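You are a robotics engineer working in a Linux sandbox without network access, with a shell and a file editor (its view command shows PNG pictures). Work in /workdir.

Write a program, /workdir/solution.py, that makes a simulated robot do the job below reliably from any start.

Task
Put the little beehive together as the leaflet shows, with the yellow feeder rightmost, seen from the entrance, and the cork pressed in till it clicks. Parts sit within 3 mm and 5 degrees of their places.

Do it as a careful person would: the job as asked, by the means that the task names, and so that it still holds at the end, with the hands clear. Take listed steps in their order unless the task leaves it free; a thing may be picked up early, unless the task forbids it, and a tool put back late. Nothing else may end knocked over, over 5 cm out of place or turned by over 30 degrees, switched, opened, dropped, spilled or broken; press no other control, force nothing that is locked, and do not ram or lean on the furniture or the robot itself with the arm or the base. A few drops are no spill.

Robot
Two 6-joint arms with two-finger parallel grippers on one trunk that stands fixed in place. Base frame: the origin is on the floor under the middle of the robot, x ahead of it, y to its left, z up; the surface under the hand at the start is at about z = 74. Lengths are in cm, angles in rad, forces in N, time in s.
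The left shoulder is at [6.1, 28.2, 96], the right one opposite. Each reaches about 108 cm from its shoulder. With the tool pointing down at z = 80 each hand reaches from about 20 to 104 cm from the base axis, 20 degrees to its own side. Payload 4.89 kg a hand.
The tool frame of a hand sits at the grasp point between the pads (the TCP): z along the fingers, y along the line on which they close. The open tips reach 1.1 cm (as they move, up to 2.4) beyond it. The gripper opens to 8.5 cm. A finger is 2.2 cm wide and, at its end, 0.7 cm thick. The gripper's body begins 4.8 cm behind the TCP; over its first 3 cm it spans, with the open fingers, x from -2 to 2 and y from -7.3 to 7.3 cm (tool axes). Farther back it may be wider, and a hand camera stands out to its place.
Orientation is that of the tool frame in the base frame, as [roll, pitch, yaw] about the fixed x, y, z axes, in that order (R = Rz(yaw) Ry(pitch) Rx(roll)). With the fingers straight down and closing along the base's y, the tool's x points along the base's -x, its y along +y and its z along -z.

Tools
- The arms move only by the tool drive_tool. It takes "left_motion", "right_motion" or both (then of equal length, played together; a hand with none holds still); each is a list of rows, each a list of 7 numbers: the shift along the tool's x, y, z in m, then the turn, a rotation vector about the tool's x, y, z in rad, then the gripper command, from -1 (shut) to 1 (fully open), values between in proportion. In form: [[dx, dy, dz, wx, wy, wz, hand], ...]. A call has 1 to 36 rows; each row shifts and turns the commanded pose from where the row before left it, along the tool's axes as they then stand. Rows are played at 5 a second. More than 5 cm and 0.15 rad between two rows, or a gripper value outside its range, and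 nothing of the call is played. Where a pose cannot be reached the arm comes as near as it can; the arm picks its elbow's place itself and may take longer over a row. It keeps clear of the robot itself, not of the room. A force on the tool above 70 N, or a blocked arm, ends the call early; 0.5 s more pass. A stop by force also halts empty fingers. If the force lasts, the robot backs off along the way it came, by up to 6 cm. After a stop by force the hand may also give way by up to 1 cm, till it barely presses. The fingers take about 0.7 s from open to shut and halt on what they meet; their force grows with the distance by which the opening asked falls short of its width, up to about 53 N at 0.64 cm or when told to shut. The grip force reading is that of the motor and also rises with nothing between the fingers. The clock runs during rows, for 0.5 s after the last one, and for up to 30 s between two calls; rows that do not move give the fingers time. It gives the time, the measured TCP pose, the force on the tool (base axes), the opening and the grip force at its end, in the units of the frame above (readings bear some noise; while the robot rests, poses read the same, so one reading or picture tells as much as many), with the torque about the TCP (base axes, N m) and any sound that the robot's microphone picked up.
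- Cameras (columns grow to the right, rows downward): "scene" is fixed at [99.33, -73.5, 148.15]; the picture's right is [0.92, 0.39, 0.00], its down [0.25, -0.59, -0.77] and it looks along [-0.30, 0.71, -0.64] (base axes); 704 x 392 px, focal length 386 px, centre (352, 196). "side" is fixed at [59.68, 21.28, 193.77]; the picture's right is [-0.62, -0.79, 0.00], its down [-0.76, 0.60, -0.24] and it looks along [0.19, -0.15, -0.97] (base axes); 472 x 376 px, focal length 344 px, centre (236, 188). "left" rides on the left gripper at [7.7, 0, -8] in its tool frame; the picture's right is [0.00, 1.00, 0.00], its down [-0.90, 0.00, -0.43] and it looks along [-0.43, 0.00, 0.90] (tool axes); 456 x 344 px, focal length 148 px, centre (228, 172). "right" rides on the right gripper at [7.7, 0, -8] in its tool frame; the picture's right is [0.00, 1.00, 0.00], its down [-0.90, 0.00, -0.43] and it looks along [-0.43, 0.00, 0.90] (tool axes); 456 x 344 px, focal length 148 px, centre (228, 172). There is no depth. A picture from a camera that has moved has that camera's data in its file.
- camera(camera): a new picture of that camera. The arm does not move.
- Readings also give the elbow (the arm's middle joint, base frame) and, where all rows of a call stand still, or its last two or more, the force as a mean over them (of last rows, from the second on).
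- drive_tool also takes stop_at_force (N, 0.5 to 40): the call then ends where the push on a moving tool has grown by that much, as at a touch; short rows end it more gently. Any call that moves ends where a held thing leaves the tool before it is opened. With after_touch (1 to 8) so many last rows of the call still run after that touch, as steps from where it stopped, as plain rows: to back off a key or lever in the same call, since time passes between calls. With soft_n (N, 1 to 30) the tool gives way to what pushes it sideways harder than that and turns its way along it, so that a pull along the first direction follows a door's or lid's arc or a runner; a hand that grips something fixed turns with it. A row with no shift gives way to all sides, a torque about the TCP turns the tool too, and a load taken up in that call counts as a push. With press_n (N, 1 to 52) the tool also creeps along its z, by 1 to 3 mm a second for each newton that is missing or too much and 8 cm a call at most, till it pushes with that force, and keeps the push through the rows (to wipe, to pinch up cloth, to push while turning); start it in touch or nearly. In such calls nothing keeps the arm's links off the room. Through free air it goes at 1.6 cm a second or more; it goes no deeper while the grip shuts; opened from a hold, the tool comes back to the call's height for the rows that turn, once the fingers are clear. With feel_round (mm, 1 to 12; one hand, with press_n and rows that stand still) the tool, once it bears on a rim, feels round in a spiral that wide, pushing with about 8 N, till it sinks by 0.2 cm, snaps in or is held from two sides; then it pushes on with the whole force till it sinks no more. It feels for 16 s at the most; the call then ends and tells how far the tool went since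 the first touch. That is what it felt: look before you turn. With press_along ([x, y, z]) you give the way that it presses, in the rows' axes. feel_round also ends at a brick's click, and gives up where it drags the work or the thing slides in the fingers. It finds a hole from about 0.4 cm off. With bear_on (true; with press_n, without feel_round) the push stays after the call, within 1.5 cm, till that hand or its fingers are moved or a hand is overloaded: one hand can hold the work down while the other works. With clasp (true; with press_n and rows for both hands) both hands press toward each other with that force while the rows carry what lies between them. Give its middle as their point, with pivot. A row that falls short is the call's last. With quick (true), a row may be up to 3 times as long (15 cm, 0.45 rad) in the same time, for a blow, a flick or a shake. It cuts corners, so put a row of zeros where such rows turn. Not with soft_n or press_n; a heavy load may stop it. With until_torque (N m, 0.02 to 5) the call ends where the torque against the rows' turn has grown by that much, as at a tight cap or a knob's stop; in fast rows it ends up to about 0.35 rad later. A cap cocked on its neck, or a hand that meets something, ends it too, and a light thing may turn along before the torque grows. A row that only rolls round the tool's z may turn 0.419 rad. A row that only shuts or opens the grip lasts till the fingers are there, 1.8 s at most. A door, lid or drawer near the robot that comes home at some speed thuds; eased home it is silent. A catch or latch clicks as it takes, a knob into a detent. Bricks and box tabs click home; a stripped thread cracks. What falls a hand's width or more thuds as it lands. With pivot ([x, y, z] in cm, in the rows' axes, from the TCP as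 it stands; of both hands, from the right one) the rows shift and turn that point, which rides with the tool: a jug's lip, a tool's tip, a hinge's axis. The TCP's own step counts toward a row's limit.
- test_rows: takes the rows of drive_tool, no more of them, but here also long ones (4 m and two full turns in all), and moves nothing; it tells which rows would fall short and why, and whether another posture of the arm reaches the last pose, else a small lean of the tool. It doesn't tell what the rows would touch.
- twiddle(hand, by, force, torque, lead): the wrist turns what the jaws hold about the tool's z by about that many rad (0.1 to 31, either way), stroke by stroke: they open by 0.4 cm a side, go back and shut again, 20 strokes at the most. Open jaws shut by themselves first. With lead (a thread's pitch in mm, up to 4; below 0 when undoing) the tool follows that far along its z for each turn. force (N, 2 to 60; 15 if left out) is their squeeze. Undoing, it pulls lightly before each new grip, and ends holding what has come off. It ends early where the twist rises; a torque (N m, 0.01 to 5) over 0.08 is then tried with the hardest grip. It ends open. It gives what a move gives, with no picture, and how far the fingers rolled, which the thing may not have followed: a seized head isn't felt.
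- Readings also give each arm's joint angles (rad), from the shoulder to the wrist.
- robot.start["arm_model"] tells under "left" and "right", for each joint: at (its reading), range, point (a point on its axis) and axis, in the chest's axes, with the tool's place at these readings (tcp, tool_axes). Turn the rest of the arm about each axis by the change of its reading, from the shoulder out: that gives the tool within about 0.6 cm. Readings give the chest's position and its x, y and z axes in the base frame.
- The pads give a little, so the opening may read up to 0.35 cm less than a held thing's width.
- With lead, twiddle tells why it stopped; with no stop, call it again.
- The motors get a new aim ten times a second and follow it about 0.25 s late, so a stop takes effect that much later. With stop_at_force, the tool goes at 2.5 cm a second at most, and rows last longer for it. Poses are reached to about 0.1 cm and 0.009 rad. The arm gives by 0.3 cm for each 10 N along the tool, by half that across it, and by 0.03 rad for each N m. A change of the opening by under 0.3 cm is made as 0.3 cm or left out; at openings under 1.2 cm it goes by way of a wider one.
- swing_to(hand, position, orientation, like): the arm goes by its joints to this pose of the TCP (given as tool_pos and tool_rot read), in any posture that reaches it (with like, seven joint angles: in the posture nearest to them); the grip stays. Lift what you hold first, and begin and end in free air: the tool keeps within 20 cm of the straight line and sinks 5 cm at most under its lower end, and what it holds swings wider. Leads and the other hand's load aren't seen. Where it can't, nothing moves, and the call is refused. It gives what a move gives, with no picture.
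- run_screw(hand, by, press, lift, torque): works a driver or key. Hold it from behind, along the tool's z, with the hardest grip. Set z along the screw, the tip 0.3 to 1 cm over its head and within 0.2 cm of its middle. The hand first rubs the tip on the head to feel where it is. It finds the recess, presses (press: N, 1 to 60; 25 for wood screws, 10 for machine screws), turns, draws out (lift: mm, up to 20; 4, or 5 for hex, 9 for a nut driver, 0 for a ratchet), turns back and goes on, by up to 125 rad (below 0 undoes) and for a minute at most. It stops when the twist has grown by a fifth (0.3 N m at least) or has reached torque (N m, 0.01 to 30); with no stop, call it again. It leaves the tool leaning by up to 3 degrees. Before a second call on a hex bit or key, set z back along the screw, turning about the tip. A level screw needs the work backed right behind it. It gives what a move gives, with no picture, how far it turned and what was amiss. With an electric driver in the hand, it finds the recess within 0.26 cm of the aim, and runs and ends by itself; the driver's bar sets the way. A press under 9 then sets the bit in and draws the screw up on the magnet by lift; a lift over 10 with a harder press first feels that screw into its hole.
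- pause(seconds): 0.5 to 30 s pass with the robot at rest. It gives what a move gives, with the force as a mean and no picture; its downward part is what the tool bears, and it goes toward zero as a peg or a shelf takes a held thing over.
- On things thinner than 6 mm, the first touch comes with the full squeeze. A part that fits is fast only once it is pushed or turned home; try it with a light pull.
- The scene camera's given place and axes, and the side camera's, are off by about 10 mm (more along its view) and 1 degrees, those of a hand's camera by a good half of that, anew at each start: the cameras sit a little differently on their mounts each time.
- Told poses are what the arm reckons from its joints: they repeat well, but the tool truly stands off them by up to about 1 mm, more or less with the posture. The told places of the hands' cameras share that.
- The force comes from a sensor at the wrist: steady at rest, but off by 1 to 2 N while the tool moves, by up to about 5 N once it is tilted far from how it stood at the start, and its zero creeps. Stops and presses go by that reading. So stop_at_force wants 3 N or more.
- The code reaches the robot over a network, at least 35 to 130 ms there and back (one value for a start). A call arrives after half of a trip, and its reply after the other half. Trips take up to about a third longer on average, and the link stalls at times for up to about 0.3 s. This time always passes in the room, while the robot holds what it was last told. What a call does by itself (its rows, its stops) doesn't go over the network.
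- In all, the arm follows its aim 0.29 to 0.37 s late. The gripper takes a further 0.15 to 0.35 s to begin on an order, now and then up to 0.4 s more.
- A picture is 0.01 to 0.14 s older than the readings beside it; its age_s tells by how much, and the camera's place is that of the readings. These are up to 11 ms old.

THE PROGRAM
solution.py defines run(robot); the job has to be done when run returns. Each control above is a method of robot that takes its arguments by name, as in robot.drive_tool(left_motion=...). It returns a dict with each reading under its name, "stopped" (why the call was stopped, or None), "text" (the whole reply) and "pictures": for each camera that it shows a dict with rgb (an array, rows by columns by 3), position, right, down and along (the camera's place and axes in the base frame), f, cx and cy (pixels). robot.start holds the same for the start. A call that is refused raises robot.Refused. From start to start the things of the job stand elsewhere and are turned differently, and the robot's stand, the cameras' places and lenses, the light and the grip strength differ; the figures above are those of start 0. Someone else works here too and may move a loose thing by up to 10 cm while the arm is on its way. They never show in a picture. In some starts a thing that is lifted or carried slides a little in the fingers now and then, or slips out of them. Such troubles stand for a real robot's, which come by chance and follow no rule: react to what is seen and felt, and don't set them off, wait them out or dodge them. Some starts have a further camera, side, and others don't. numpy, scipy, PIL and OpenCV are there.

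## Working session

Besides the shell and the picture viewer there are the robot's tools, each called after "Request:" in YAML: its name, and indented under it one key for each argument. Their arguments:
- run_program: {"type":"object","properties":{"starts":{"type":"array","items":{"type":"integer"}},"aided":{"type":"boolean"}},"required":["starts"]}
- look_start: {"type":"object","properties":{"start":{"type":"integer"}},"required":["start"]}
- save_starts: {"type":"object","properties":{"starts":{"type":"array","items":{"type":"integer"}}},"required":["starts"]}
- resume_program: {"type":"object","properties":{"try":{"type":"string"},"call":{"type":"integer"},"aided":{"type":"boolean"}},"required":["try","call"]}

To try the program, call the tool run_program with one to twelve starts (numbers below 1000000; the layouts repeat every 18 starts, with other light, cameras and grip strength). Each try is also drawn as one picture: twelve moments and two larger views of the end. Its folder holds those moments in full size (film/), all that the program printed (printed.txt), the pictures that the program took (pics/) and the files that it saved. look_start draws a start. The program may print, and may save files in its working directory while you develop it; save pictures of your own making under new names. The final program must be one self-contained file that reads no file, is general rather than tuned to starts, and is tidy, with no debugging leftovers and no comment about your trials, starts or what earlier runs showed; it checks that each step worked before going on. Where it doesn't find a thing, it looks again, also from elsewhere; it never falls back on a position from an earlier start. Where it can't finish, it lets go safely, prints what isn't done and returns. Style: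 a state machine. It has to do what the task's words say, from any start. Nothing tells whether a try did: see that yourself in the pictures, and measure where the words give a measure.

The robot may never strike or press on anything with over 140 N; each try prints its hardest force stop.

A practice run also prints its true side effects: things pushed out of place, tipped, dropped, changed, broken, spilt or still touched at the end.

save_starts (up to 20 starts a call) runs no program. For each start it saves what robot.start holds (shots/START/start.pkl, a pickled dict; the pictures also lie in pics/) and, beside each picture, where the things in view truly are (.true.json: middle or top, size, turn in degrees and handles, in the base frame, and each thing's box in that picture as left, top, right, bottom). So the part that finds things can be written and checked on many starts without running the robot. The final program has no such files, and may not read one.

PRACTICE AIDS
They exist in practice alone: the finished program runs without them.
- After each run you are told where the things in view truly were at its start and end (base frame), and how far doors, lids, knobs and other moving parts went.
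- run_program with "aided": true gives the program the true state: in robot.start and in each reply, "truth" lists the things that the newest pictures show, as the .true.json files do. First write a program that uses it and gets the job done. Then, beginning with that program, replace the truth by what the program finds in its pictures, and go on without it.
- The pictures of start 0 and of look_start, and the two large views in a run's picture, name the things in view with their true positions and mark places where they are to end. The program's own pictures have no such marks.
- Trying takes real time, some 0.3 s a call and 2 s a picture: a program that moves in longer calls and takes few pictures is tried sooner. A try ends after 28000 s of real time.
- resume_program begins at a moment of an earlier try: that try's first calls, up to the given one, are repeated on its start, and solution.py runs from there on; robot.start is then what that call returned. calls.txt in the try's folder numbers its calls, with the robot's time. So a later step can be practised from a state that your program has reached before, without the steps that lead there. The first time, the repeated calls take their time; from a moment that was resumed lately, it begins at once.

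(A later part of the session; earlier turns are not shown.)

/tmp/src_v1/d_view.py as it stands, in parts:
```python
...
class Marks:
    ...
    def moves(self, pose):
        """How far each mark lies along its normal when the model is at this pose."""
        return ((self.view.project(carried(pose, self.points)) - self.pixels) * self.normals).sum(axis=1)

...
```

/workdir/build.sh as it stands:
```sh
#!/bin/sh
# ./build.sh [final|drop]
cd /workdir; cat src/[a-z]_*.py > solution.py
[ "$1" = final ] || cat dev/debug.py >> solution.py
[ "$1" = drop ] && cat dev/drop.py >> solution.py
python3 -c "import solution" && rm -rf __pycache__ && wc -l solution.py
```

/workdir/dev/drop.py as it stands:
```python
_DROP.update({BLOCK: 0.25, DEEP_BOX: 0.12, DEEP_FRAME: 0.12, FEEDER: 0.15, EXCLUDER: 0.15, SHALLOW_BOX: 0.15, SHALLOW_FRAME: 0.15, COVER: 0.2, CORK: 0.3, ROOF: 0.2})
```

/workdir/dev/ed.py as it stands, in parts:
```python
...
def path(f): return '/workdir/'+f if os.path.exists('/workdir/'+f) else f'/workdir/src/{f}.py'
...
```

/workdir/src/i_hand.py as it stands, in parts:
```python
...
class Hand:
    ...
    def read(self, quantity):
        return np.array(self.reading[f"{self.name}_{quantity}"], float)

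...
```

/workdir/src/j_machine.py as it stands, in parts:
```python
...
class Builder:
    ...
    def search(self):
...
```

```bash
cd /workdir && python3 - <<'EOF'
import re,glob,os
# natural slip-outs in all plain debug runs: part, state, tool position before/after
for d in sorted(glob.glob('runs/0*_start*')):
    r=os.path.basename(d)
    if r[:3] in('025','028','029') or r[:3]<'012' or not os.path.exists(d+'/trace.txt'): continue
    L=open(d+'/trace.txt').read().split('\n'); cur=None; moves=[]
    for i,l in enumerate(L):
        if l.startswith('== '): cur=l; moves=[]
        m=re.match(r' +#(\d+) t\d+ (\w) rows (\d+) (\{.*?\})? ?(\[.*?\]) w ([\d.]+)(.*)',l)
        if m: moves.append(m)
        if 'left the fingers' in l and cur:
            k=re.match(r'== (.*) at \[ *([-\d.]+) +([-\d.]+) +([-\d.]+)',cur)
            row=re.search(r'stopped in row (\d+)',moves[-1][7])
            print(r,k[1],'from',k[2],k[3],'|',moves[-2][5],'->',moves[-1][5],'row',row and row[1],'of',moves[-1][3],'built' if 'is built' in open(d+'/printed.txt').read() else 'NOT')
EOF
```

```text
012_start36 feeder from 72.92 48.52 | [72.84, 48.13, 87.06] -> [72.83, 48.12, 89.09] row 5 of 27 built
012_start39 deep box from 99.16 41.27 | [91.88, 37.83, 85.12] -> [91.89, 37.82, 87.36] row None of 6 NOT
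012_start39 shallow frame from 98.34 -16.14 | [97.68, -17.05, 84.39] -> [94.01, -14.71, 98.26] row 6 of 17 NOT
013_start56 feeder from 74.67 42.24 | [74.66, 42.23, 86.96] -> [74.64, 42.23, 88.93] row 5 of 27 built
013_start56 inner cover from 105. 18.4 | [100.45, 24.65, 80.2] -> [98.03, 23.09, 93.73] row 5 of 16 built
026_start74 deep frame from 70.84 43.62 | [70.44, 43.26, 98.92] -> [82.9, 13.66, 102.58] row 11 of 12 NOT
026_start77 cork from 89.94 -47.98 | [89.82, -47.99, 79.51] -> [75.52, -25.17, 104.25] row 11 of 18 built
026_start79 shallow frame from 85.42 -29.23 | [84.05, -31.46, 81.77] -> [84.04, -31.46, 85.08] row 8 of 24 built
026_start82 queen excluder from 73.52 20.68 | [65.51, 19.1, 79.56] -> [65.47, 19.08, 87.31] row 5 of 7 built
026_start83 shallow frame from 74.73 -36.58 | [73.63, -36.15, 91.96] -> [81.87, -11.44, 104.24] row 9 of 15 NOT
027_start74 feeder from 74.66 42.22 | [79.71, 10.82, 102.24] -> [79.74, 10.84, 95.13] row 17 of 23 NOT
027_start83 shallow frame from 62.81 -23.55 | [62.43, -22.98, 82.32] -> [62.43, -22.95, 85.57] row 8 of 24 built
027_start83 shallow frame from 62.44 -22.04 | [62.83, -23.24, 81.8] -> [62.81, -23.25, 91.85] row 24 of 24 built
027_start83 shallow frame from 97.01 2.61 | [96.79, -1.92, 92.98] -> [91.8, -1.25, 110.0] row 8 of 17 built
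027_start84 entrance block from 66.51 3. | [66.47, 3.07, 79.27] -> [80.36, 10.98, 83.06] row 12 of 15 NOT
027_start86 feeder from 75.39 35.54 | [75.34, 35.87, 87.02] -> [75.31, 35.86, 90.47] row 8 of 27 built
027_start86 inner cover from 100.63 1.17 | [94.2, 6.02, 78.17] -> [94.16, 6.03, 80.02] row 6 of 6 built
031_start120 queen excluder from 73.34 29.4 | [73.27, 22.99, 77.53] -> [73.23, 22.99, 79.51] row 6 of 6 built
031_start120 roof from 73.3 -9.26 | [73.25, -8.84, 82.57] -> [73.26, -8.84, 95.27] row 4 of 26 built
031_start127 floor from 85.86 -0.56 | [85.29, -8.84, 80.04] -> [85.41, -8.79, 82.61] row 3 of 3 built
031_start127 floor from 85.9 -1.22 | [85.2, -9.43, 78.06] -> [85.22, -9.4, 80.17] row 6 of 6 built
031_start127 shallow frame from 101.35 -9.79 | [100.38, -10.41, 83.94] -> [98.34, -9.23, 93.47] row 4 of 18 built
034_start141 deep box from 107.52 41.65 | [99.95, 38.65, 87.35] -> [92.57, 30.17, 95.25] row 6 of 17 NOT
034_start141 shallow frame from 66.91 -36.59 | [66.69, -36.56, 92.17] -> [74.05, -21.49, 103.1] row 8 of 16 NOT
034_start143 entrance block from 97.72 6.48 | [74.97, -0.79, 83.16] -> [72.03, 4.42, 83.17] row 6 of 7 built
034_start144 deep box from 95.77 53.52 | [95.02, 45.35, 87.41] -> [92.87, 39.42, 98.48] row 7 of 19 built
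034_start144 shallow box from 94.66 -31.59 | [97.04, -39.47, 84.25] -> [96.9, -39.06, 90.45] row 4 of 22 built
```

```bash
cd /workdir && ./build.sh final && cp solution.py /tmp/final_v2.py && awk 'length>120' solution.py | wc -l; grep -nE "truth|pickle|open\(|TIER_PLAY|self\.axis" solution.py; python3 -m pyflakes solution.py 2>&1 | head; diff /tmp/final_v1.py solution.py; sed -n 1,22p solution.py
```

```text
2376 solution.py
0
python3.13: No module named pyflakes
1746a1747,1753
>     def spiral_in(self, centre, radius):
>         """Goes round a pose in a level spiral that ends on it, unless something holds the hand up."""
>         shares = np.linspace(1, 0, ROWS_A_CALL - 1)
>         offsets = radius * shares * np.array([np.cos(8 * np.pi * shares), np.sin(8 * np.pi * shares)])
>         path = [self.pose] + [shift(*offset) @ centre for offset in offsets.T] + [centre]
>         self.play([inverse(a) @ b for a, b in zip(path, path[1:])], stop_at_force=15)
> 
1846c1853
< TIER_PLAY = 0.12        # by which a tier is aimed off the one below, so that their play doesn't add up
---
> STACK_PLAY = 0.5        # by which the top of the hive can shift over its floor, as each tier has some play
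1862a1870
>     TRUE_UP = enum.auto()       # draw the tiers into line by the roof
1869a1878,1880
> AT_THE_HIVE = (State.CARRY, State.SEAT, State.TRUE_UP, State.PRESS, State.CHECK)
> 
> 
1923c1934
<         self.axis = None        # a point of the upright line at which the last tier was aimed
---
>         self.footings = []      # where the floor's middle was seen before a box hid it
1939c1950
<                 elif state in (State.CARRY, State.SEAT, State.PRESS, State.CHECK) and self.plan.place is not None:
---
>                 elif state in AT_THE_HIVE and self.plan.place is not None:
2040a2052,2054
>         if seen and hive[0] is floor:
>             here = floor.pose[:2, 3]
>             self.footings = [each for each in self.footings if np.linalg.norm(each - here) < 0.25] + [here]
2250,2252d2263
<         plumb = np.zeros(2)
<         if thing.kind in TIERS and self.axis is not None:
<             plumb = carried(inverse(self.goal), self.axis)[:2].clip(-TIER_PLAY, TIER_PLAY)
2254c2265
<         nudges, lowest, allowed = [plumb + each for each in around], np.inf, 0.7 if hanging else 0.33
---
>         nudges, lowest, allowed = around[:], np.inf, 0.7 if hanging else 0.33
2262c2273,2274
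<                 self.axis = carried(self.goal, np.r_[plumb, 0]) if thing.kind in TIERS else self.axis
---
>                 if thing.kind is ROOF and self.footings:
>                     return State.TRUE_UP
2270a2283,2297
> 
>     def true_up(self):
>         """Rubs the roof round the floor's axis in ever smaller circles; the tiers under it follow and stay on it."""
>         hand, axis = self.hand, np.mean(self.footings, axis=0)
>         lean = self.goal[:2, 3] - axis
>         if np.linalg.norm(lean) < 1.3 * STACK_PLAY:     # or else the floor too has been shifted
>             centre = shift(*axis - hand.held.pose[:2, 3]) @ hand.pose
>             for share in (1, 0.9, 0.8, 0.7):
>                 hand.spiral_in(centre, share * STACK_PLAY)
>                 if np.linalg.norm((hand.pose - centre)[:2, 3]) < 0.06:
>                     break
>             for thing in self.scene.hive:
>                 thing.pose = shift(*-lean) @ thing.pose
>         self.release()
>         return State.CHECK
"""Assembles the little beehive with a two-armed robot.

The parts are found with the hand cameras by fitting solid models to the pictures.  A state machine
then takes them one by one, in the leaflet's order, through find, grasp, carry, seat and check.
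Lengths are in cm and angles in rad; a pose is a 4 x 4 matrix in the robot's base frame.
"""
import contextlib
import dataclasses
import enum
import functools
import itertools

import cv2
import numpy as np
from scipy.spatial import ConvexHull, KDTree
from scipy.spatial.transform import Rotation

HANDS = ("left", "right")
UP = np.array([0.0, 0.0, 1.0])


# ---------------------------------------------------------------------------------------- poses
```

Request:
run_program:
  starts: [147,148,149,150,151,152,153,154,155,156,157,158]

```text
start 147: the program ran to its end; ended at 715 s after 393 calls; force stops 0; side effects: none; picture: runs/035_start147/film.png
truly, at the start (base frame, cm): hive floor middle [83.5, 0.0, 75.9], turned -90.0 degrees; entrance block middle [66.0, 7.7, 75.0], turned -170.0 degrees; deep hive box middle [99.3, 41.3, 79.8], turned 26.0 degrees; deep frame middle [70.3, 38.5, 80.5], turned -9.0 degrees; deep frame middle [78.8, 37.1, 80.5], turned -9.0 degrees; deep frame middle [83.0, 36.4, 80.5], turned -9.0 degrees; frame feeder middle [74.5, 37.8, 80.5], turned -9.0 degrees; queen excluder middle [74.9, 19.6, 75.5], turned 7.0 degrees; shallow hive box middle [94.9, -39.8, 78.2], turned 117.0 degrees; shallow frame middle [69.3, -45.7, 77.3], turned -101.0 degrees; shallow frame middle [62.4, -26.7, 77.3], turned 177.0 degrees; shallow frame middle [98.1, -15.9, 77.3], turned -157.0 degrees; shallow frame middle [79.7, -36.5, 78.9], turned 0.0 degrees; inner cover middle [105.5, 11.6, 75.5], turned -162.0 degrees; hive roof middle [74.5, -19.5, 76.7], turned 0.0 degrees; cork bung middle [90.7, -16.2, 75.1], turned 48.0 degrees
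truly, at the end (base frame, cm): hive floor middle [83.5, 0.0, 75.9], turned -90.0 degrees; entrance block middle [78.6, -0.1, 76.2], turned -90.0 degrees; deep hive box middle [84.9, 0.1, 83.0], turned -90.0 degrees; deep frame middle [84.9, 5.4, 83.1], turned -90.0 degrees; deep frame middle [84.9, 1.8, 83.1], turned -90.0 degrees; deep frame middle [84.8, -1.7, 83.1], turned -90.0 degrees; frame feeder middle [85.0, -5.2, 83.1], turned -90.0 degrees; queen excluder middle [84.9, 0.0, 89.8], turned -90.0 degrees; shallow hive box middle [84.9, 0.0, 94.9], turned 90.0 degrees; shallow frame middle [85.0, -1.7, 95.0], turned -90.0 degrees; shallow frame middle [84.9, 5.3, 95.0], turned -90.0 degrees; shallow frame middle [85.0, -5.2, 95.0], turned 90.0 degrees; shallow frame middle [85.0, 1.8, 95.0], turned 90.0 degrees; inner cover middle [85.0, 0.1, 100.1], turned -90.0 degrees; hive roof middle [85.0, 0.1, 103.7], turned -90.0 degrees; cork bung middle [85.0, 0.1, 99.9], turned 70.0 degrees
The hive is built.

start 148: the program ran to its end; ended at 809 s after 438 calls; force stops 0; side effects: none; picture: runs/035_start148/film.png
truly, at the start (base frame, cm): hive floor middle [97.9, -2.5, 75.9], turned -24.0 degrees; entrance block middle [72.2, 6.9, 75.0], turned -155.0 degrees; deep hive box middle [102.8, 42.7, 79.8], turned 118.0 degrees; deep frame middle [65.8, 37.5, 80.5], turned 7.0 degrees; deep frame middle [74.3, 38.5, 80.5], turned 7.0 degrees; deep frame middle [78.6, 39.0, 80.5], turned 7.0 degrees; frame feeder middle [70.1, 38.0, 80.5], turned 7.0 degrees; queen excluder middle [71.0, 18.5, 75.5], turned 0.0 degrees; shallow hive box middle [98.1, -40.2, 78.2], turned 151.0 degrees; shallow frame middle [66.5, -36.3, 78.9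], turned -3.0 degrees; shallow frame middle [70.8, -36.6, 78.9], turned -3.0 degrees; shallow frame middle [93.0, -20.7, 77.3], turned -32.0 degrees; shallow frame middle [79.4, -37.1, 78.9], turned -3.0 degrees; inner cover middle [93.8, 20.4, 75.5], turned 1.0 degrees; hive roof middle [72.6, -18.6, 76.7], turned -1.0 degrees; cork bung middle [79.2, -4.9, 75.1], turned 135.0 degrees
truly, at the end (base frame, cm): hive floor middle [72.0, 0.5, 75.9], turned 0.0 degrees; entrance block middle [72.1, -4.4, 76.2], turned -180.0 degrees; deep hive box middle [71.9, 1.9, 83.0], turned 0.0 degrees; deep frame middle [66.6, 1.9, 83.1], turned 0.0 degrees; deep frame middle [73.6, 2.0, 83.1], turned 0.0 degrees; deep frame middle [70.1, 1.9, 83.1], turned 0.0 degrees; frame feeder middle [77.1, 2.0, 83.1], turned 0.0 degrees; queen excluder middle [72.0, 2.0, 89.8], turned 0.0 degrees; shallow hive box middle [72.0, 2.0, 94.9], turned 180.0 degrees; shallow frame middle [77.2, 2.0, 95.0], turned 0.0 degrees; shallow frame middle [73.7, 2.0, 95.0], turned 0.0 degrees; shallow frame middle [70.3, 2.0, 95.0], turned -1.0 degrees; shallow frame middle [66.7, 2.0, 95.0], turned 0.0 degrees; inner cover middle [72.0, 2.0, 100.1], turned 0.0 degrees; hive roof middle [72.0, 2.0, 103.7], turned 0.0 degrees; cork bung middle [72.0, 2.0, 99.9], turned 135.0 degrees
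The hive is built.

start 149: the program ran to its end; ended at 1202 s after 811 calls; force stops 0; side effects: none; picture: runs/035_start149/film.png
truly, at the start (base frame, cm): hive floor middle [86.7, -9.6, 75.9], turned -95.0 degrees; entrance block middle [104.1, -3.5, 75.0], turned -30.0 degrees; deep hive box middle [101.5, 34.5, 79.8], turned -160.0 degrees; deep frame middle [68.0, 24.5, 80.5], turned 9.0 degrees; deep frame middle [76.5, 25.9, 80.5], turned 9.0 degrees; deep frame middle [80.8, 26.6, 80.5], turned 9.0 degrees; frame feeder middle [72.3, 25.2, 80.5], turned 9.0 degrees; queen excluder middle [73.3, 9.0, 75.5], turned 0.0 degrees; shallow hive box middle [93.3, -57.1, 78.2], turned 168.0 degrees; shallow frame middle [63.7, -46.2, 78.4], turned -155.0 degrees; shallow frame middle [72.2, -55.8, 77.3], turned 97.0 degrees; shallow frame middle [76.7, -45.2, 78.1], turned -90.0 degrees; shallow frame middle [92.6, -30.9, 77.3], turned 56.0 degrees; inner cover middle [98.4, 10.1, 75.5], turned -6.0 degrees; hive roof middle [75.9, -29.1, 76.7], turned 1.0 degrees; cork bung middle [69.4, -11.5, 75.1], turned -72.0 degrees
truly, at the end (base frame, cm): hive floor middle [71.4, -9.5, 75.9], turned -2.0 degrees; entrance block middle [71.2, -14.4, 76.2], turned 179.0 degrees; deep hive box middle [71.4, -8.0, 83.0], turned 178.0 degrees; deep frame middle [66.1, -7.9, 83.1], turned -2.0 degrees; deep frame middle [69.5, -7.9, 83.1], turned -2.0 degrees; deep frame middle [73.0, -8.0, 83.1], turned -2.0 degrees; frame feeder middle [76.5, -8.2, 83.1], turned -2.0 degrees; queen excluder middle [71.4, -8.1, 89.8], turned -2.0 degrees; shallow hive box middle [71.4, -8.2, 94.9], turned 178.0 degrees; shallow frame middle [66.1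, -8.1, 95.0], turned 178.0 degrees; shallow frame middle [76.7, -8.2, 95.0], turned 178.0 degrees; shallow frame middle [69.7, -8.2, 95.0], turned -2.0 degrees; shallow frame middle [73.1, -8.2, 95.0], turned -2.0 degrees; inner cover middle [71.4, -8.2, 100.1], turned -2.0 degrees; hive roof middle [71.4, -8.2, 103.7], turned -2.0 degrees; cork bung middle [71.4, -8.2, 99.9], turned -74.0 degrees
The hive is built.

start 150: the program ran to its end; ended at 815 s after 419 calls; force stops 0; side effects: none; picture: runs/035_start150/film.png
truly, at the start (base frame, cm): hive floor middle [83.1, 0.1, 75.9], turned 13.0 degrees; entrance block middle [67.1, 6.3, 75.0], turned -163.0 degrees; deep hive box middle [101.4, 40.8, 79.8], turned -175.0 degrees; deep frame middle [71.4, 42.3, 80.5], turned -29.0 degrees; deep frame middle [79.0, 38.1, 80.5], turned -29.0 degrees; deep frame middle [82.7, 36.1, 80.5], turned -29.0 degrees; frame feeder middle [75.2, 40.2, 80.5], turned -29.0 degrees; queen excluder middle [72.2, 19.8, 75.5], turned 1.0 degrees; shallow hive box middle [98.1, -42.9, 78.2], turned -12.0 degrees; shallow frame middle [68.8, -39.1, 78.9], turned -10.0 degrees; shallow frame middle [63.2, -40.7, 77.3], turned -179.0 degrees; shallow frame middle [97.3, -21.5, 77.3], turned 140.0 degrees; shallow frame middle [81.5, -41.3, 78.9], turned -10.0 degrees; inner cover middle [100.1, 20.3, 75.5], turned -10.0 degrees; hive roof middle [73.6, -22.9, 76.7], turned -1.0 degrees; cork bung middle [67.8, 0.7, 75.1], turned -124.0 degrees
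truly, at the end (base frame, cm): hive floor middle [79.4, -0.4, 75.9], turned 75.0 degrees; entrance block middle [84.1, -1.7, 76.2], turned -104.0 degrees; deep hive box middle [78.0, -0.1, 83.0], turned 75.0 degrees; deep frame middle [78.5, 1.5, 83.1], turned -105.0 degrees; deep frame middle [76.6, -5.2, 83.1], turned -104.0 degrees; deep frame middle [77.6, -1.9, 83.1], turned -105.0 degrees; frame feeder middle [79.4, 4.8, 83.1], turned -105.0 degrees; queen excluder middle [78.0, -0.1, 89.8], turned 75.0 degrees; shallow hive box middle [78.0, -0.1, 94.9], turned 75.0 degrees; shallow frame middle [77.5, -1.8, 95.0], turned 75.0 degrees; shallow frame middle [76.5, -5.2, 95.0], turned -105.0 degrees; shallow frame middle [79.4, 4.9, 95.0], turned 75.0 degrees; shallow frame middle [78.4, 1.6, 95.0], turned 75.0 degrees; inner cover middle [78.0, -0.1, 100.1], turned -105.0 degrees; hive roof middle [77.9, -0.1, 103.7], turned -105.0 degrees; cork bung middle [78.0, -0.1, 99.9], turned -116.0 degrees
The hive is built.

start 151: the program ran to its end; ended at 822 s after 424 calls; force stops 0; side effects: none; picture: runs/035_start151/film.png
truly, at the start (base frame, cm): hive floor middle [82.5, 6.4, 75.9], turned -90.0 degrees; entrance block middle [64.9, 8.5, 75.0], turned -65.0 degrees; deep hive box middle [94.8, 43.0, 79.8], turned 7.0 degrees; deep frame middle [66.5, 44.3, 80.5], turned 5.0 degrees; deep frame middle [75.1, 45.1, 80.5], turned 5.0 degrees; deep frame middle [79.4, 45.5, 80.5], turned 5.0 degrees; frame feeder middle [70.8, 44.7, 80.5], turned 5.0 degrees; queen excluder middle [74.0, 26.1, 75.5], turned -1.0 degrees; shallow hive box middle [95.3, -12.5, 78.2], turned -174.0 degrees; shallow frame middle [85.2,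 -29.0, 77.3], turned -29.0 degrees; shallow frame middle [93.7, -39.9, 77.3], turned 102.0 degrees; shallow frame middle [73.3, -28.1, 78.1], turned -82.0 degrees; shallow frame middle [94.7, -28.8, 77.3], turned 42.0 degrees; inner cover middle [105.6, 19.0, 75.5], turned 64.0 degrees; hive roof middle [74.5, -14.5, 76.7], turned 0.0 degrees; cork bung middle [68.0, -3.3, 75.1], turned -167.0 degrees
truly, at the end (base frame, cm): hive floor middle [82.5, 6.4, 75.9], turned -90.0 degrees; entrance block middle [77.6, 6.5, 76.2], turned -90.0 degrees; deep hive box middle [84.0, 6.3, 83.0], turned -90.0 degrees; deep frame middle [84.1, 11.6, 83.1], turned -90.0 degrees; deep frame middle [84.0, 4.6, 83.1], turned -91.0 degrees; deep frame middle [84.0, 8.1, 83.1], turned -90.0 degrees; frame feeder middle [84.0, 1.0, 83.1], turned -91.0 degrees; queen excluder middle [84.1, 6.4, 89.8], turned -90.0 degrees; shallow hive box middle [84.1, 6.5, 94.9], turned 90.0 degrees; shallow frame middle [84.1, 4.7, 95.0], turned -90.0 degrees; shallow frame middle [84.0, 8.1, 95.0], turned 90.0 degrees; shallow frame middle [84.1, 1.2, 95.0], turned -90.0 degrees; shallow frame middle [84.0, 11.7, 95.0], turned 90.0 degrees; inner cover middle [84.1, 6.5, 100.1], turned 90.0 degrees; hive roof middle [84.1, 6.5, 103.7], turned -90.0 degrees; cork bung middle [84.1, 6.5, 99.9], turned -168.0 degrees
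The hive is built.

start 152: the program ran to its end; ended at 1088 s after 493 calls; force stops 0; side effects: none; picture: runs/035_start152/film.png
truly, at the start (base frame, cm): hive floor middle [81.4, -5.6, 75.9], turned -89.0 degrees; entrance block middle [67.2, -1.9, 75.0], turned -54.0 degrees; deep hive box middle [95.6, 37.4, 79.8], turned 145.0 degrees; deep frame middle [65.7, 29.2, 80.5], turned 3.0 degrees; deep frame middle [74.2, 29.7, 80.5], turned 3.0 degrees; deep frame middle [78.5, 30.0, 80.5], turned 3.0 degrees; frame feeder middle [70.0, 29.5, 80.5], turned 3.0 degrees; queen excluder middle [77.0, 13.0, 75.5], turned 6.0 degrees; shallow hive box middle [97.1, -45.7, 78.2], turned 111.0 degrees; shallow frame middle [70.4, -41.2, 78.9], turned -1.0 degrees; shallow frame middle [74.7, -41.3, 78.9], turned -1.0 degrees; shallow frame middle [79.0, -41.3, 78.9], turned -1.0 degrees; shallow frame middle [83.3, -41.4, 78.9], turned -1.0 degrees; inner cover middle [107.3, 9.7, 75.5], turned -56.0 degrees; hive roof middle [73.6, -24.1, 76.7], turned 2.0 degrees; cork bung middle [67.7, -11.7, 75.1], turned -30.0 degrees
truly, at the end (base frame, cm): hive floor middle [81.4, -5.6, 75.9], turned -89.0 degrees; entrance block middle [76.5, -5.6, 76.2], turned -88.0 degrees; deep hive box middle [83.0, -5.6, 83.0], turned 91.0 degrees; deep frame middle [83.0, -3.9, 83.1], turned -88.0 degrees; deep frame middle [83.1, -7.3, 83.1], turned 91.0 degrees; deep frame middle [82.9, -0.5, 83.1], turned 91.0 degrees; frame feeder middle [83.2, -10.9, 83.1], turned -89.0 degrees; queen excluder middle [83.0, -5.6, 89.8], turned 92.0 degrees; shallow hive box middle [83.0, -5.5, 94.9], turned 92.0 degrees; shallow frame middle [82.8, -0.2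, 95.0], turned 92.0 degrees; shallow frame middle [83.1, -10.7, 95.0], turned 92.0 degrees; shallow frame middle [83.1, -7.1, 95.0], turned 92.0 degrees; shallow frame middle [82.9, -3.7, 95.0], turned 92.0 degrees; inner cover middle [83.0, -5.5, 100.1], turned -88.0 degrees; hive roof middle [83.0, -5.5, 103.7], turned -88.0 degrees; cork bung middle [83.0, -5.5, 99.9], turned 13.0 degrees
The hive is built.

start 153: the program ran to its end; ended at 1160 s after 537 calls; force stops 0; side effects: none; picture: runs/035_start153/film.png
truly, at the start (base frame, cm): hive floor middle [81.1, -0.1, 75.9], turned -93.0 degrees; entrance block middle [68.6, 4.2, 75.0], turned 89.0 degrees; deep hive box middle [101.8, 38.7, 79.8], turned -9.0 degrees; deep frame middle [67.6, 43.2, 80.5], turned -19.0 degrees; deep frame middle [75.7, 40.4, 80.5], turned -19.0 degrees; deep frame middle [79.8, 39.0, 80.5], turned -19.0 degrees; frame feeder middle [71.6, 41.8, 80.5], turned -19.0 degrees; queen excluder middle [75.3, 19.3, 75.5], turned 3.0 degrees; shallow hive box middle [92.9, -30.4, 78.2], turned -93.0 degrees; shallow frame middle [66.5, -41.1, 78.9], turned -3.0 degrees; shallow frame middle [70.8, -41.3, 78.9], turned -3.0 degrees; shallow frame middle [75.1, -41.6, 78.9], turned -3.0 degrees; shallow frame middle [99.2, -13.9, 77.3], turned -86.0 degrees; inner cover middle [104.2, 15.8, 75.5], turned -12.0 degrees; hive roof middle [72.4, -18.7, 76.7], turned 2.0 degrees; cork bung middle [68.1, -4.1, 75.1], turned 52.0 degrees
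truly, at the end (base frame, cm): hive floor middle [81.1, 0.0, 75.9], turned -92.0 degrees; entrance block middle [76.3, 0.2, 76.2], turned 87.0 degrees; deep hive box middle [82.6, 0.0, 83.0], turned -92.0 degrees; deep frame middle [82.9, 5.2, 83.1], turned -92.0 degrees; deep frame middle [82.5, -1.7, 83.1], turned 88.0 degrees; deep frame middle [82.7, 1.7, 83.1], turned -92.0 degrees; frame feeder middle [82.5, -5.3, 83.1], turned -92.0 degrees; queen excluder middle [82.7, -0.1, 89.8], turned -91.0 degrees; shallow hive box middle [82.7, -0.2, 94.9], turned -91.0 degrees; shallow frame middle [82.7, -1.8, 95.0], turned 89.0 degrees; shallow frame middle [82.9, 5.1, 95.0], turned 88.0 degrees; shallow frame middle [82.7, 1.6, 95.0], turned 89.0 degrees; shallow frame middle [82.5, -5.4, 95.0], turned -92.0 degrees; inner cover middle [82.7, -0.2, 100.1], turned -91.0 degrees; hive roof middle [82.7, -0.2, 103.7], turned -91.0 degrees; cork bung middle [82.7, -0.2, 99.9], turned 50.0 degrees
The hive is built.

start 154: the program ran to its end; ended at 723 s after 422 calls; force stops 0; side effects: none; picture: runs/035_start154/film.png
truly, at the start (base frame, cm): hive floor middle [79.0, 0.3, 75.9], turned -92.0 degrees; entrance block middle [65.4, 1.9, 75.0], turned 78.0 degrees; deep hive box middle [96.2, 40.9, 79.8], turned 113.0 degrees; deep frame middle [65.6, 37.4, 80.5], turned 2.0 degrees; deep frame middle [74.1, 37.7, 80.5], turned 2.0 degrees; deep frame middle [78.4, 37.9, 80.5], turned 2.0 degrees; frame feeder middle [69.8, 37.5, 80.5], turned 2.0 degrees; queen excluder middle [73.5, 20.7, 75.5], turned 11.0 degrees; shallow hive box middle [98.7, -20.3, 78.2], turned -105.0 degrees; shallow frame middle [65.2, -35.5, 78.9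], turned 2.0 degrees; shallow frame middle [74.2, -46.3, 77.3], turned -82.0 degrees; shallow frame middle [88.9, -41.0, 77.3], turned -139.0 degrees; shallow frame middle [78.1, -35.1, 78.9], turned 2.0 degrees; inner cover middle [98.6, 19.5, 75.5], turned -9.0 degrees; hive roof middle [74.5, -19.5, 76.7], turned 0.0 degrees; cork bung middle [102.0, -4.4, 75.1], turned 71.0 degrees
truly, at the end (base frame, cm): hive floor middle [79.0, 0.3, 75.9], turned -92.0 degrees; entrance block middle [74.0, 0.4, 76.2], turned 88.0 degrees; deep hive box middle [80.5, 0.3, 83.0], turned 88.0 degrees; deep frame middle [80.5, 5.6, 83.1], turned -91.0 degrees; deep frame middle [80.5, -1.4, 83.1], turned -92.0 degrees; deep frame middle [80.4, 2.0, 83.1], turned -91.0 degrees; frame feeder middle [80.3, -4.9, 83.1], turned -92.0 degrees; queen excluder middle [80.5, 0.3, 89.8], turned -92.0 degrees; shallow hive box middle [80.6, 0.3, 94.9], turned -92.0 degrees; shallow frame middle [80.7, -1.4, 95.0], turned 88.0 degrees; shallow frame middle [80.7, 2.1, 95.0], turned -91.0 degrees; shallow frame middle [80.8, 5.6, 95.0], turned -92.0 degrees; shallow frame middle [80.5, -4.9, 95.0], turned 88.0 degrees; inner cover middle [80.6, 0.3, 100.1], turned -92.0 degrees; hive roof middle [80.6, 0.3, 103.7], turned -92.0 degrees; cork bung middle [80.6, 0.3, 99.9], turned 92.0 degrees
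The hive is built.

start 155: the program ran to its end; ended at 730 s after 403 calls; force stops 0; side effects: none; picture: runs/035_start155/film.png
truly, at the start (base frame, cm): hive floor middle [83.5, 10.0, 75.9], turned -90.0 degrees; entrance block middle [69.7, 16.6, 75.0], turned 122.0 degrees; deep hive box middle [95.3, 52.5, 79.8], turned 10.0 degrees; deep frame middle [67.0, 48.3, 80.5], turned -6.0 degrees; deep frame middle [75.5, 47.4, 80.5], turned -6.0 degrees; deep frame middle [79.8, 47.0, 80.5], turned -6.0 degrees; frame feeder middle [71.3, 47.9, 80.5], turned -6.0 degrees; queen excluder middle [72.9, 30.9, 75.5], turned -2.0 degrees; shallow hive box middle [96.1, -30.3, 78.2], turned 125.0 degrees; shallow frame middle [67.4, -25.2, 78.9], turned 3.0 degrees; shallow frame middle [62.4, -23.4, 77.3], turned 3.0 degrees; shallow frame middle [74.7, -36.4, 77.3], turned -108.0 degrees; shallow frame middle [96.7, 2.8, 77.3], turned 9.0 degrees; inner cover middle [98.6, 30.6, 75.5], turned -161.0 degrees; hive roof middle [77.2, -8.6, 76.7], turned 2.0 degrees; cork bung middle [66.8, 4.2, 75.1], turned 27.0 degrees
truly, at the end (base frame, cm): hive floor middle [83.5, 9.9, 75.9], turned -90.0 degrees; entrance block middle [78.7, 9.9, 76.2], turned 90.0 degrees; deep hive box middle [85.1, 9.8, 83.0], turned -90.0 degrees; deep frame middle [85.0, 15.0, 83.1], turned -90.0 degrees; deep frame middle [85.1, 11.6, 83.1], turned -90.0 degrees; deep frame middle [85.0, 8.1, 83.1], turned -90.0 degrees; frame feeder middle [85.0, 4.6, 83.1], turned -90.0 degrees; queen excluder middle [85.1, 9.8, 89.8], turned -90.0 degrees; shallow hive box middle [85.2, 9.7, 94.9], turned 90.0 degrees; shallow frame middle [85.2, 11.4, 95.0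], turned 90.0 degrees; shallow frame middle [85.1, 15.0, 95.0], turned 90.0 degrees; shallow frame middle [85.2, 7.9, 95.0], turned -90.0 degrees; shallow frame middle [85.2, 4.5, 95.0], turned -90.0 degrees; inner cover middle [85.2, 9.8, 100.1], turned -90.0 degrees; hive roof middle [85.2, 9.8, 103.7], turned -90.0 degrees; cork bung middle [85.2, 9.8, 99.9], turned 26.0 degrees
The hive is built.

start 156: the program ran to its end; ended at 728 s after 417 calls; force stops 0; side effects: none; picture: runs/035_start156/film.png
truly, at the start (base frame, cm): hive floor middle [83.5, 10.0, 75.9], turned -90.0 degrees; entrance block middle [66.6, 3.0, 75.0], turned -8.0 degrees; deep hive box middle [100.3, 56.1, 79.8], turned -31.0 degrees; deep frame middle [66.8, 48.6, 80.5], turned 19.0 degrees; deep frame middle [74.9, 51.4, 80.5], turned 19.0 degrees; deep frame middle [79.0, 52.7, 80.5], turned 19.0 degrees; frame feeder middle [70.8, 50.0, 80.5], turned 19.0 degrees; queen excluder middle [73.3, 29.4, 75.5], turned -1.0 degrees; shallow hive box middle [98.5, -33.8, 78.2], turned -177.0 degrees; shallow frame middle [91.0, -10.8, 77.3], turned -92.0 degrees; shallow frame middle [75.5, -31.4, 78.9], turned 16.0 degrees; shallow frame middle [61.8, -25.1, 77.3], turned 177.0 degrees; shallow frame middle [83.7, -29.0, 78.9], turned 16.0 degrees; inner cover middle [93.6, 31.4, 75.5], turned 85.0 degrees; hive roof middle [73.3, -9.3, 76.7], turned 0.0 degrees; cork bung middle [96.3, 8.0, 75.1], turned -69.0 degrees
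truly, at the end (base frame, cm): hive floor middle [83.5, 9.9, 75.9], turned -90.0 degrees; entrance block middle [78.6, 9.7, 76.2], turned 90.0 degrees; deep hive box middle [85.0, 10.0, 83.0], turned -90.0 degrees; deep frame middle [85.1, 8.3, 83.1], turned 90.0 degrees; deep frame middle [85.0, 15.2, 83.1], turned -90.0 degrees; deep frame middle [85.0, 11.8, 83.1], turned 90.0 degrees; frame feeder middle [85.0, 4.6, 83.1], turned 90.0 degrees; queen excluder middle [84.9, 9.9, 89.8], turned -90.0 degrees; shallow hive box middle [84.9, 9.8, 94.9], turned -90.0 degrees; shallow frame middle [84.9, 8.1, 95.0], turned -89.0 degrees; shallow frame middle [84.9, 11.6, 95.0], turned 91.0 degrees; shallow frame middle [84.9, 15.1, 95.0], turned -90.0 degrees; shallow frame middle [85.0, 4.6, 95.0], turned 90.0 degrees; inner cover middle [84.9, 9.9, 100.1], turned 90.0 degrees; hive roof middle [84.9, 9.9, 103.7], turned 90.0 degrees; cork bung middle [84.9, 9.9, 99.9], turned -68.0 degrees
The hive is built.

start 157: the program ran to its end; ended at 937 s after 419 calls; force stops 0; side effects: bh holder1 is still touched; bh shallow3 is still touched; picture: runs/035_start157/film.png
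truly, at the start (base frame, cm): hive floor middle [83.0, 5.8, 75.9], turned -94.0 degrees; entrance block middle [67.3, 2.4, 75.0], turned 64.0 degrees; deep hive box middle [101.7, 36.1, 79.8], turned -89.0 degrees; deep frame middle [65.7, 43.9, 80.5], turned -10.0 degrees; deep frame middle [74.2, 42.4, 80.5], turned -10.0 degrees; deep frame middle [78.4, 41.6, 80.5], turned -10.0 degrees; frame feeder middle [69.9, 43.1, 80.5], turned -10.0 degrees; queen excluder middle [72.8, 24.7, 75.5], turned 0.0 degrees; shallow hive box middle [97.0, -18.0, 78.2], turned -120.0 degrees; shallow frame middle [93.1, -40.1, 77.3], turned 81.0 degrees; shallow frame middle [68.9, -32.3, 78.9], turned 0.0 degrees; shallow frame middle [73.2, -32.3, 78.9], turned 0.0 degrees; shallow frame middle [85.1, -33.8, 77.3], turned -106.0 degrees; inner cover middle [105.3, 16.5, 75.5], turned -10.0 degrees; hive roof middle [74.2, -15.4, 76.7], turned -7.0 degrees; cork bung middle [66.9, 10.3, 75.1], turned 73.0 degrees
truly, at the end (base frame, cm): hive floor middle [81.6, 4.2, 75.9], turned 90.0 degrees; entrance block middle [86.5, 4.2, 76.2], turned 90.0 degrees; deep hive box middle [80.2, 4.2, 83.0], turned -90.0 degrees; deep frame middle [80.2, -1.0, 83.1], turned -90.0 degrees; deep frame middle [80.1, 2.4, 83.1], turned -90.0 degrees; deep frame middle [80.2, 5.9, 83.1], turned -90.0 degrees; frame feeder middle [80.2, 9.4, 83.1], turned -90.0 degrees; queen excluder middle [80.2, 4.1, 89.8], turned -90.0 degrees; shallow hive box middle [80.3, 4.0, 94.9], turned -90.0 degrees; shallow frame middle [80.3, -1.2, 95.0], turned 90.0 degrees; shallow frame middle [80.4, 5.7, 95.0], turned -90.0 degrees; shallow frame middle [80.3, 2.2, 95.0], turned -90.0 degrees; shallow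 frame middle [95.7, -16.7, 81.0], turned -180.0 degrees; inner cover middle [105.3, 16.5, 75.5], turned -10.0 degrees; hive roof middle [74.2, -15.4, 76.7], turned -7.0 degrees; cork bung middle [66.9, 10.3, 75.1], turned 73.0 degrees
Not done (stopped in row 5 (right hand): the arm was blocked (forearm on something outside); the commanded pose is now the measured one): shallow frame, inner cover, cork, roof

start 158: the program ran to its end; ended at 924 s after 492 calls; force stops 0; side effects: none; picture: runs/035_start158/film.png
truly, at the start (base frame, cm): hive floor middle [83.5, 0.0, 75.9], turned -90.0 degrees; entrance block middle [64.4, -5.2, 75.0], turned 108.0 degrees; deep hive box middle [98.6, 23.9, 79.8], turned -10.0 degrees; deep frame middle [71.0, 35.0, 80.5], turned 7.0 degrees; deep frame middle [79.6, 36.1, 80.5], turned 7.0 degrees; deep frame middle [83.8, 36.6, 80.5], turned 7.0 degrees; frame feeder middle [75.3, 35.5, 80.5], turned 7.0 degrees; queen excluder middle [76.2, 18.7, 75.5], turned 2.0 degrees; shallow hive box middle [100.0, -20.7, 78.2], turned 86.0 degrees; shallow frame middle [68.4, -35.5, 78.9], turned -14.0 degrees; shallow frame middle [62.3, -34.3, 77.3], turned -174.0 degrees; shallow frame middle [84.4, -46.2, 77.3], turned 6.0 degrees; shallow frame middle [95.9, -43.1, 77.3], turned 108.0 degrees; inner cover middle [100.5, 1.2, 75.5], turned -90.0 degrees; hive roof middle [73.6, -18.5, 76.7], turned 1.0 degrees; cork bung middle [69.1, 5.7, 75.1], turned 31.0 degrees
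truly, at the end (base frame, cm): hive floor middle [73.8, -0.5, 75.9], turned -179.0 degrees; entrance block middle [73.7, 4.3, 76.2], turned -180.0 degrees; deep hive box middle [73.8, -2.0, 83.0], turned 1.0 degrees; deep frame middle [75.5, -2.1, 83.1], turned 0.0 degrees; deep frame middle [72.1, -2.1, 83.1], turned 1.0 degrees; deep frame middle [79.0, -2.0, 83.1], turned 1.0 degrees; frame feeder middle [68.6, -2.2, 83.1], turned 1.0 degrees; queen excluder middle [73.9, -2.0, 89.8], turned 1.0 degrees; shallow hive box middle [73.9, -2.0, 94.9], turned -179.0 degrees; shallow frame middle [79.1, -2.0, 95.0], turned 1.0 degrees; shallow frame middle [75.6, -2.0, 95.0], turned -179.0 degrees; shallow frame middle [68.6, -2.1, 95.0], turned 1.0 degrees; shallow frame middle [72.2, -2.0, 95.0], turned -179.0 degrees; inner cover middle [73.9, -2.0, 100.1], turned -179.0 degrees; hive roof middle [73.9, -2.0, 103.7], turned 1.0 degrees; cork bung middle [73.9, -2.0, 99.9], turned 33.0 degrees
The hive is built.
```

View /workdir/runs/035_start157/film.png

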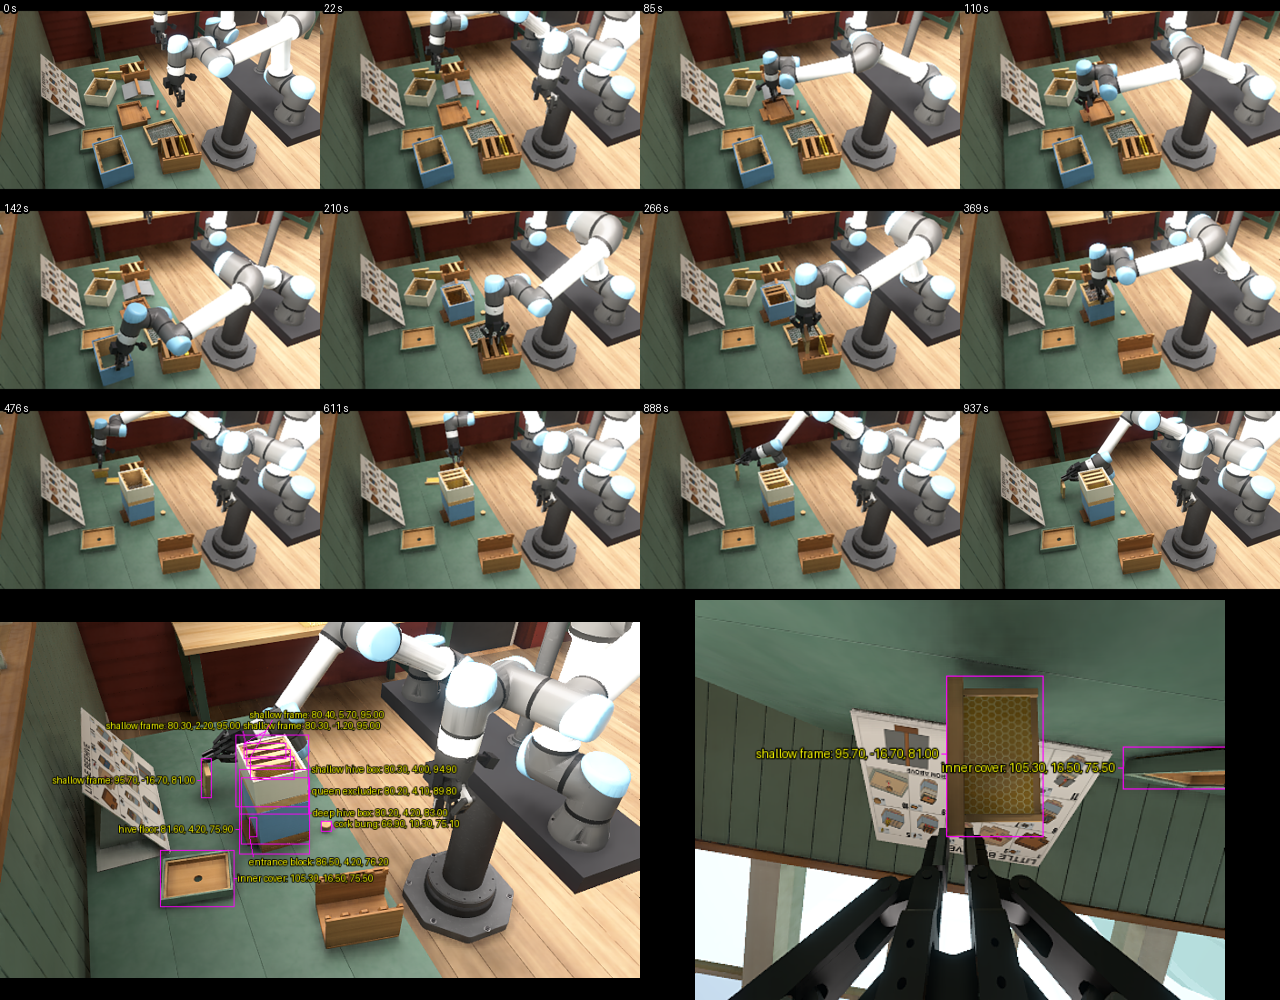

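```bash
cd /workdir; sed -n '350,419p' runs/035_start157/calls.txt | awk '{printf "%s:%s:%s ", $1,$2,substr($4,1,1)}'; echo; ls runs/035_start157/pics | grep png | tail -8; sed -n 1,67p src/g_arm.py
```

```text
350:758.4:c 351:759.6:d 352:765.9:d 353:766.0:c 354:767.1:d 355:768.6:d 356:771.1:d 357:772.6:d 358:774.5:d 359:780.6:d 360:784.1:d 361:785.6:d 362:787.9:d 363:789.6:d 364:791.7:d 365:795.6:d 366:797.9:d 367:798.0:c 368:801.1:d 369:801.2:c 370:804.7:d 371:804.8:c 372:841.9:d 373:843.2:d 374:845.1:d 375:845.1:c 376:846.3:d 377:849.8:d 378:849.9:c 379:851.2:d 380:853.0:d 381:856.1:d 382:856.2:c 383:857.5:d 384:863.8:d 385:863.8:c 386:865.0:d 387:866.5:d 388:869.7:d 389:888.3:d 390:888.4:c 391:889.6:d 392:891.7:d 393:894.2:d 394:895.3:d 395:898.6:d 396:901.4:d 397:902.7:d 398:904.9:d 399:906.5:d 400:907.8:d 401:909.7:d 402:911.4:d 403:912.7:d 404:914.5:d 405:915.4:d 406:917.0:d 407:918.3:d 408:920.2:d 409:921.3:d 410:922.8:d 411:924.1:d 412:926.2:d 413:927.3:d 414:928.9:d 415:930.2:d 416:932.3:d 417:934.5:d 418:935.6:d 419:937.0:d 
413_right.png
415_right.png
417_right.png
422_right.png
425_right.png
429_right.png
432_right.png
438_right.png


# ------------------------------------------------------------------------------- arms and routes

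LEAST_SLACK = 0.4       # of the arm's full stretch that stays unused
MOST_ROLL = 2.93        # of the last joint
LINK_RADIUS = 5.5


class Arm:
    """Works out how one arm stands for poses of its tool."""

    def __init__(self, start, hand):
        told = start["arm_model"][hand]
        chest = pose_of(start["chest position"], start["chest axes"])
        tool = chest @ pose_of(told["tcp"], told["tool_axes"])
        axes = np.array(told["axis"]) @ chest[:3, :3].T
        self.base, shoulder, _, elbow, forearm_end, knuckle, flange = carried(chest, np.array(told["point"]))
        wrist = knuckle + axes[5] * ((flange - knuckle) @ axes[5])
        across = axes[1] * np.sign(np.cross(wrist - self.base, axes[1])[2])
        self.wrist = carried(inverse(tool), wrist)
        self.offset, self.forearm_offset = across @ (wrist - self.base), across @ (forearm_end - self.base)
        self.upper_arm = np.linalg.norm(np.cross(across, elbow - shoulder))
        self.forearm = np.linalg.norm(np.cross(across, forearm_end - elbow))
        link = unit(np.cross(across, tool[:3, 2]))
        self.link = link @ (knuckle - wrist)
        self.roll_sign = np.sign(axes[6] @ tool[:3, 2])
        self.roll_zero = told["at"][6] + self.roll_sign * np.arctan2(link @ tool[:3, 1], link @ tool[:3, 0])

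    def postures(self, poses):
        """For an array of poses: the unused stretch, the last joint's angle and points along the links."""
        wrist = poses[..., :3, :3] @ self.wrist + poses[..., :3, 3]
        x, y, _ = np.moveaxis(wrist - self.base, -1, 0)
        heading = np.arctan2(y, x) - np.arcsin(np.clip(self.offset / np.hypot(x, y), -1, 1))
        ahead = np.stack([np.cos(heading), np.sin(heading), 0 * heading], axis=-1)
        across = np.cross(UP, ahead)
        link = unit(np.cross(across, poses[..., :3, 2]))
        roll = wrapped(self.roll_zero - self.roll_sign * np.arctan2((link * poses[..., :3, 1]).sum(axis=-1),
                                                                    (link * poses[..., :3, 0]).sum(axis=-1)))
        knuckle = wrist + self.link * link
        out, rise = ((knuckle - self.base) * ahead).sum(axis=-1), knuckle[..., 2] - self.base[2]
        span = np.hypot(out, rise)
        lift = np.arctan2(rise, out) + np.arccos(np.clip(
            (self.upper_arm ** 2 + span ** 2 - self.forearm ** 2) / (2 * self.upper_arm * span), -1, 1))[...]
        elbow = self.base + self.forearm_offset * across + self.upper_arm * (
            np.cos(lift)[..., None] * ahead + np.sin(lift)[..., None] * UP)
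        end = knuckle + (self.forearm_offset - self.offset) * across
        links = [knuckle + share * (end - knuckle) for share in (0, 0.65, 1.3)] + [wrist, wrist + 5 * poses[..., :3, 2]]
        links += [end + share * (elbow - end) for share in (0, 0.2, 0.4)]
        return self.upper_arm + self.forearm - span, roll, np.stack(links, axis=-2)

    def strain(self, poses, solids=()):
        """How awkward the poses are for the arm; infinite where it can't take them among the solids."""
        slack, roll, links = self.postures(poses)
        for model, pose in solids:
            if pose[2, 3] + model.high[2] + LINK_RADIUS > links[..., 2].min():
                outside = np.abs(carried(inverse(pose), links) - model.middle) - (model.high - model.middle)
                slack = slack * (np.linalg.norm(np.maximum(outside, 0), axis=-1).min(axis=-1) > LINK_RADIUS)
        inward = -(poses[..., :2, 2] * unit(poses[..., :2, 3] - self.base[:2])).sum(axis=-1)
        flatness = np.maximum(poses[..., 2, 2] + 0.64, 0)
        cost = (np.maximum(4 - slack, 0) / 2 + np.maximum(1.2 - slack, 0) * 2 + np.maximum(np.abs(roll) - 2.6, 0) * 2
                + np.maximum(inward, 0) * 3 + flatness * (2 + 12 * (1 + inward)))
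        from_above = (poses[..., 2, 2] < -0.2) & (np.abs(poses[..., 2, 1]) < 0.75) & (inward < 0.55)
        off_forearm = (poses[..., :3, 2] * unit(links[..., 1, :] - links[..., 0, :])).sum(axis=-1) < 0.8
        return np.where((slack > LEAST_SLACK) & (np.abs(roll) < MOST_ROLL) & from_above & off_forearm, cost, np.inf)
```

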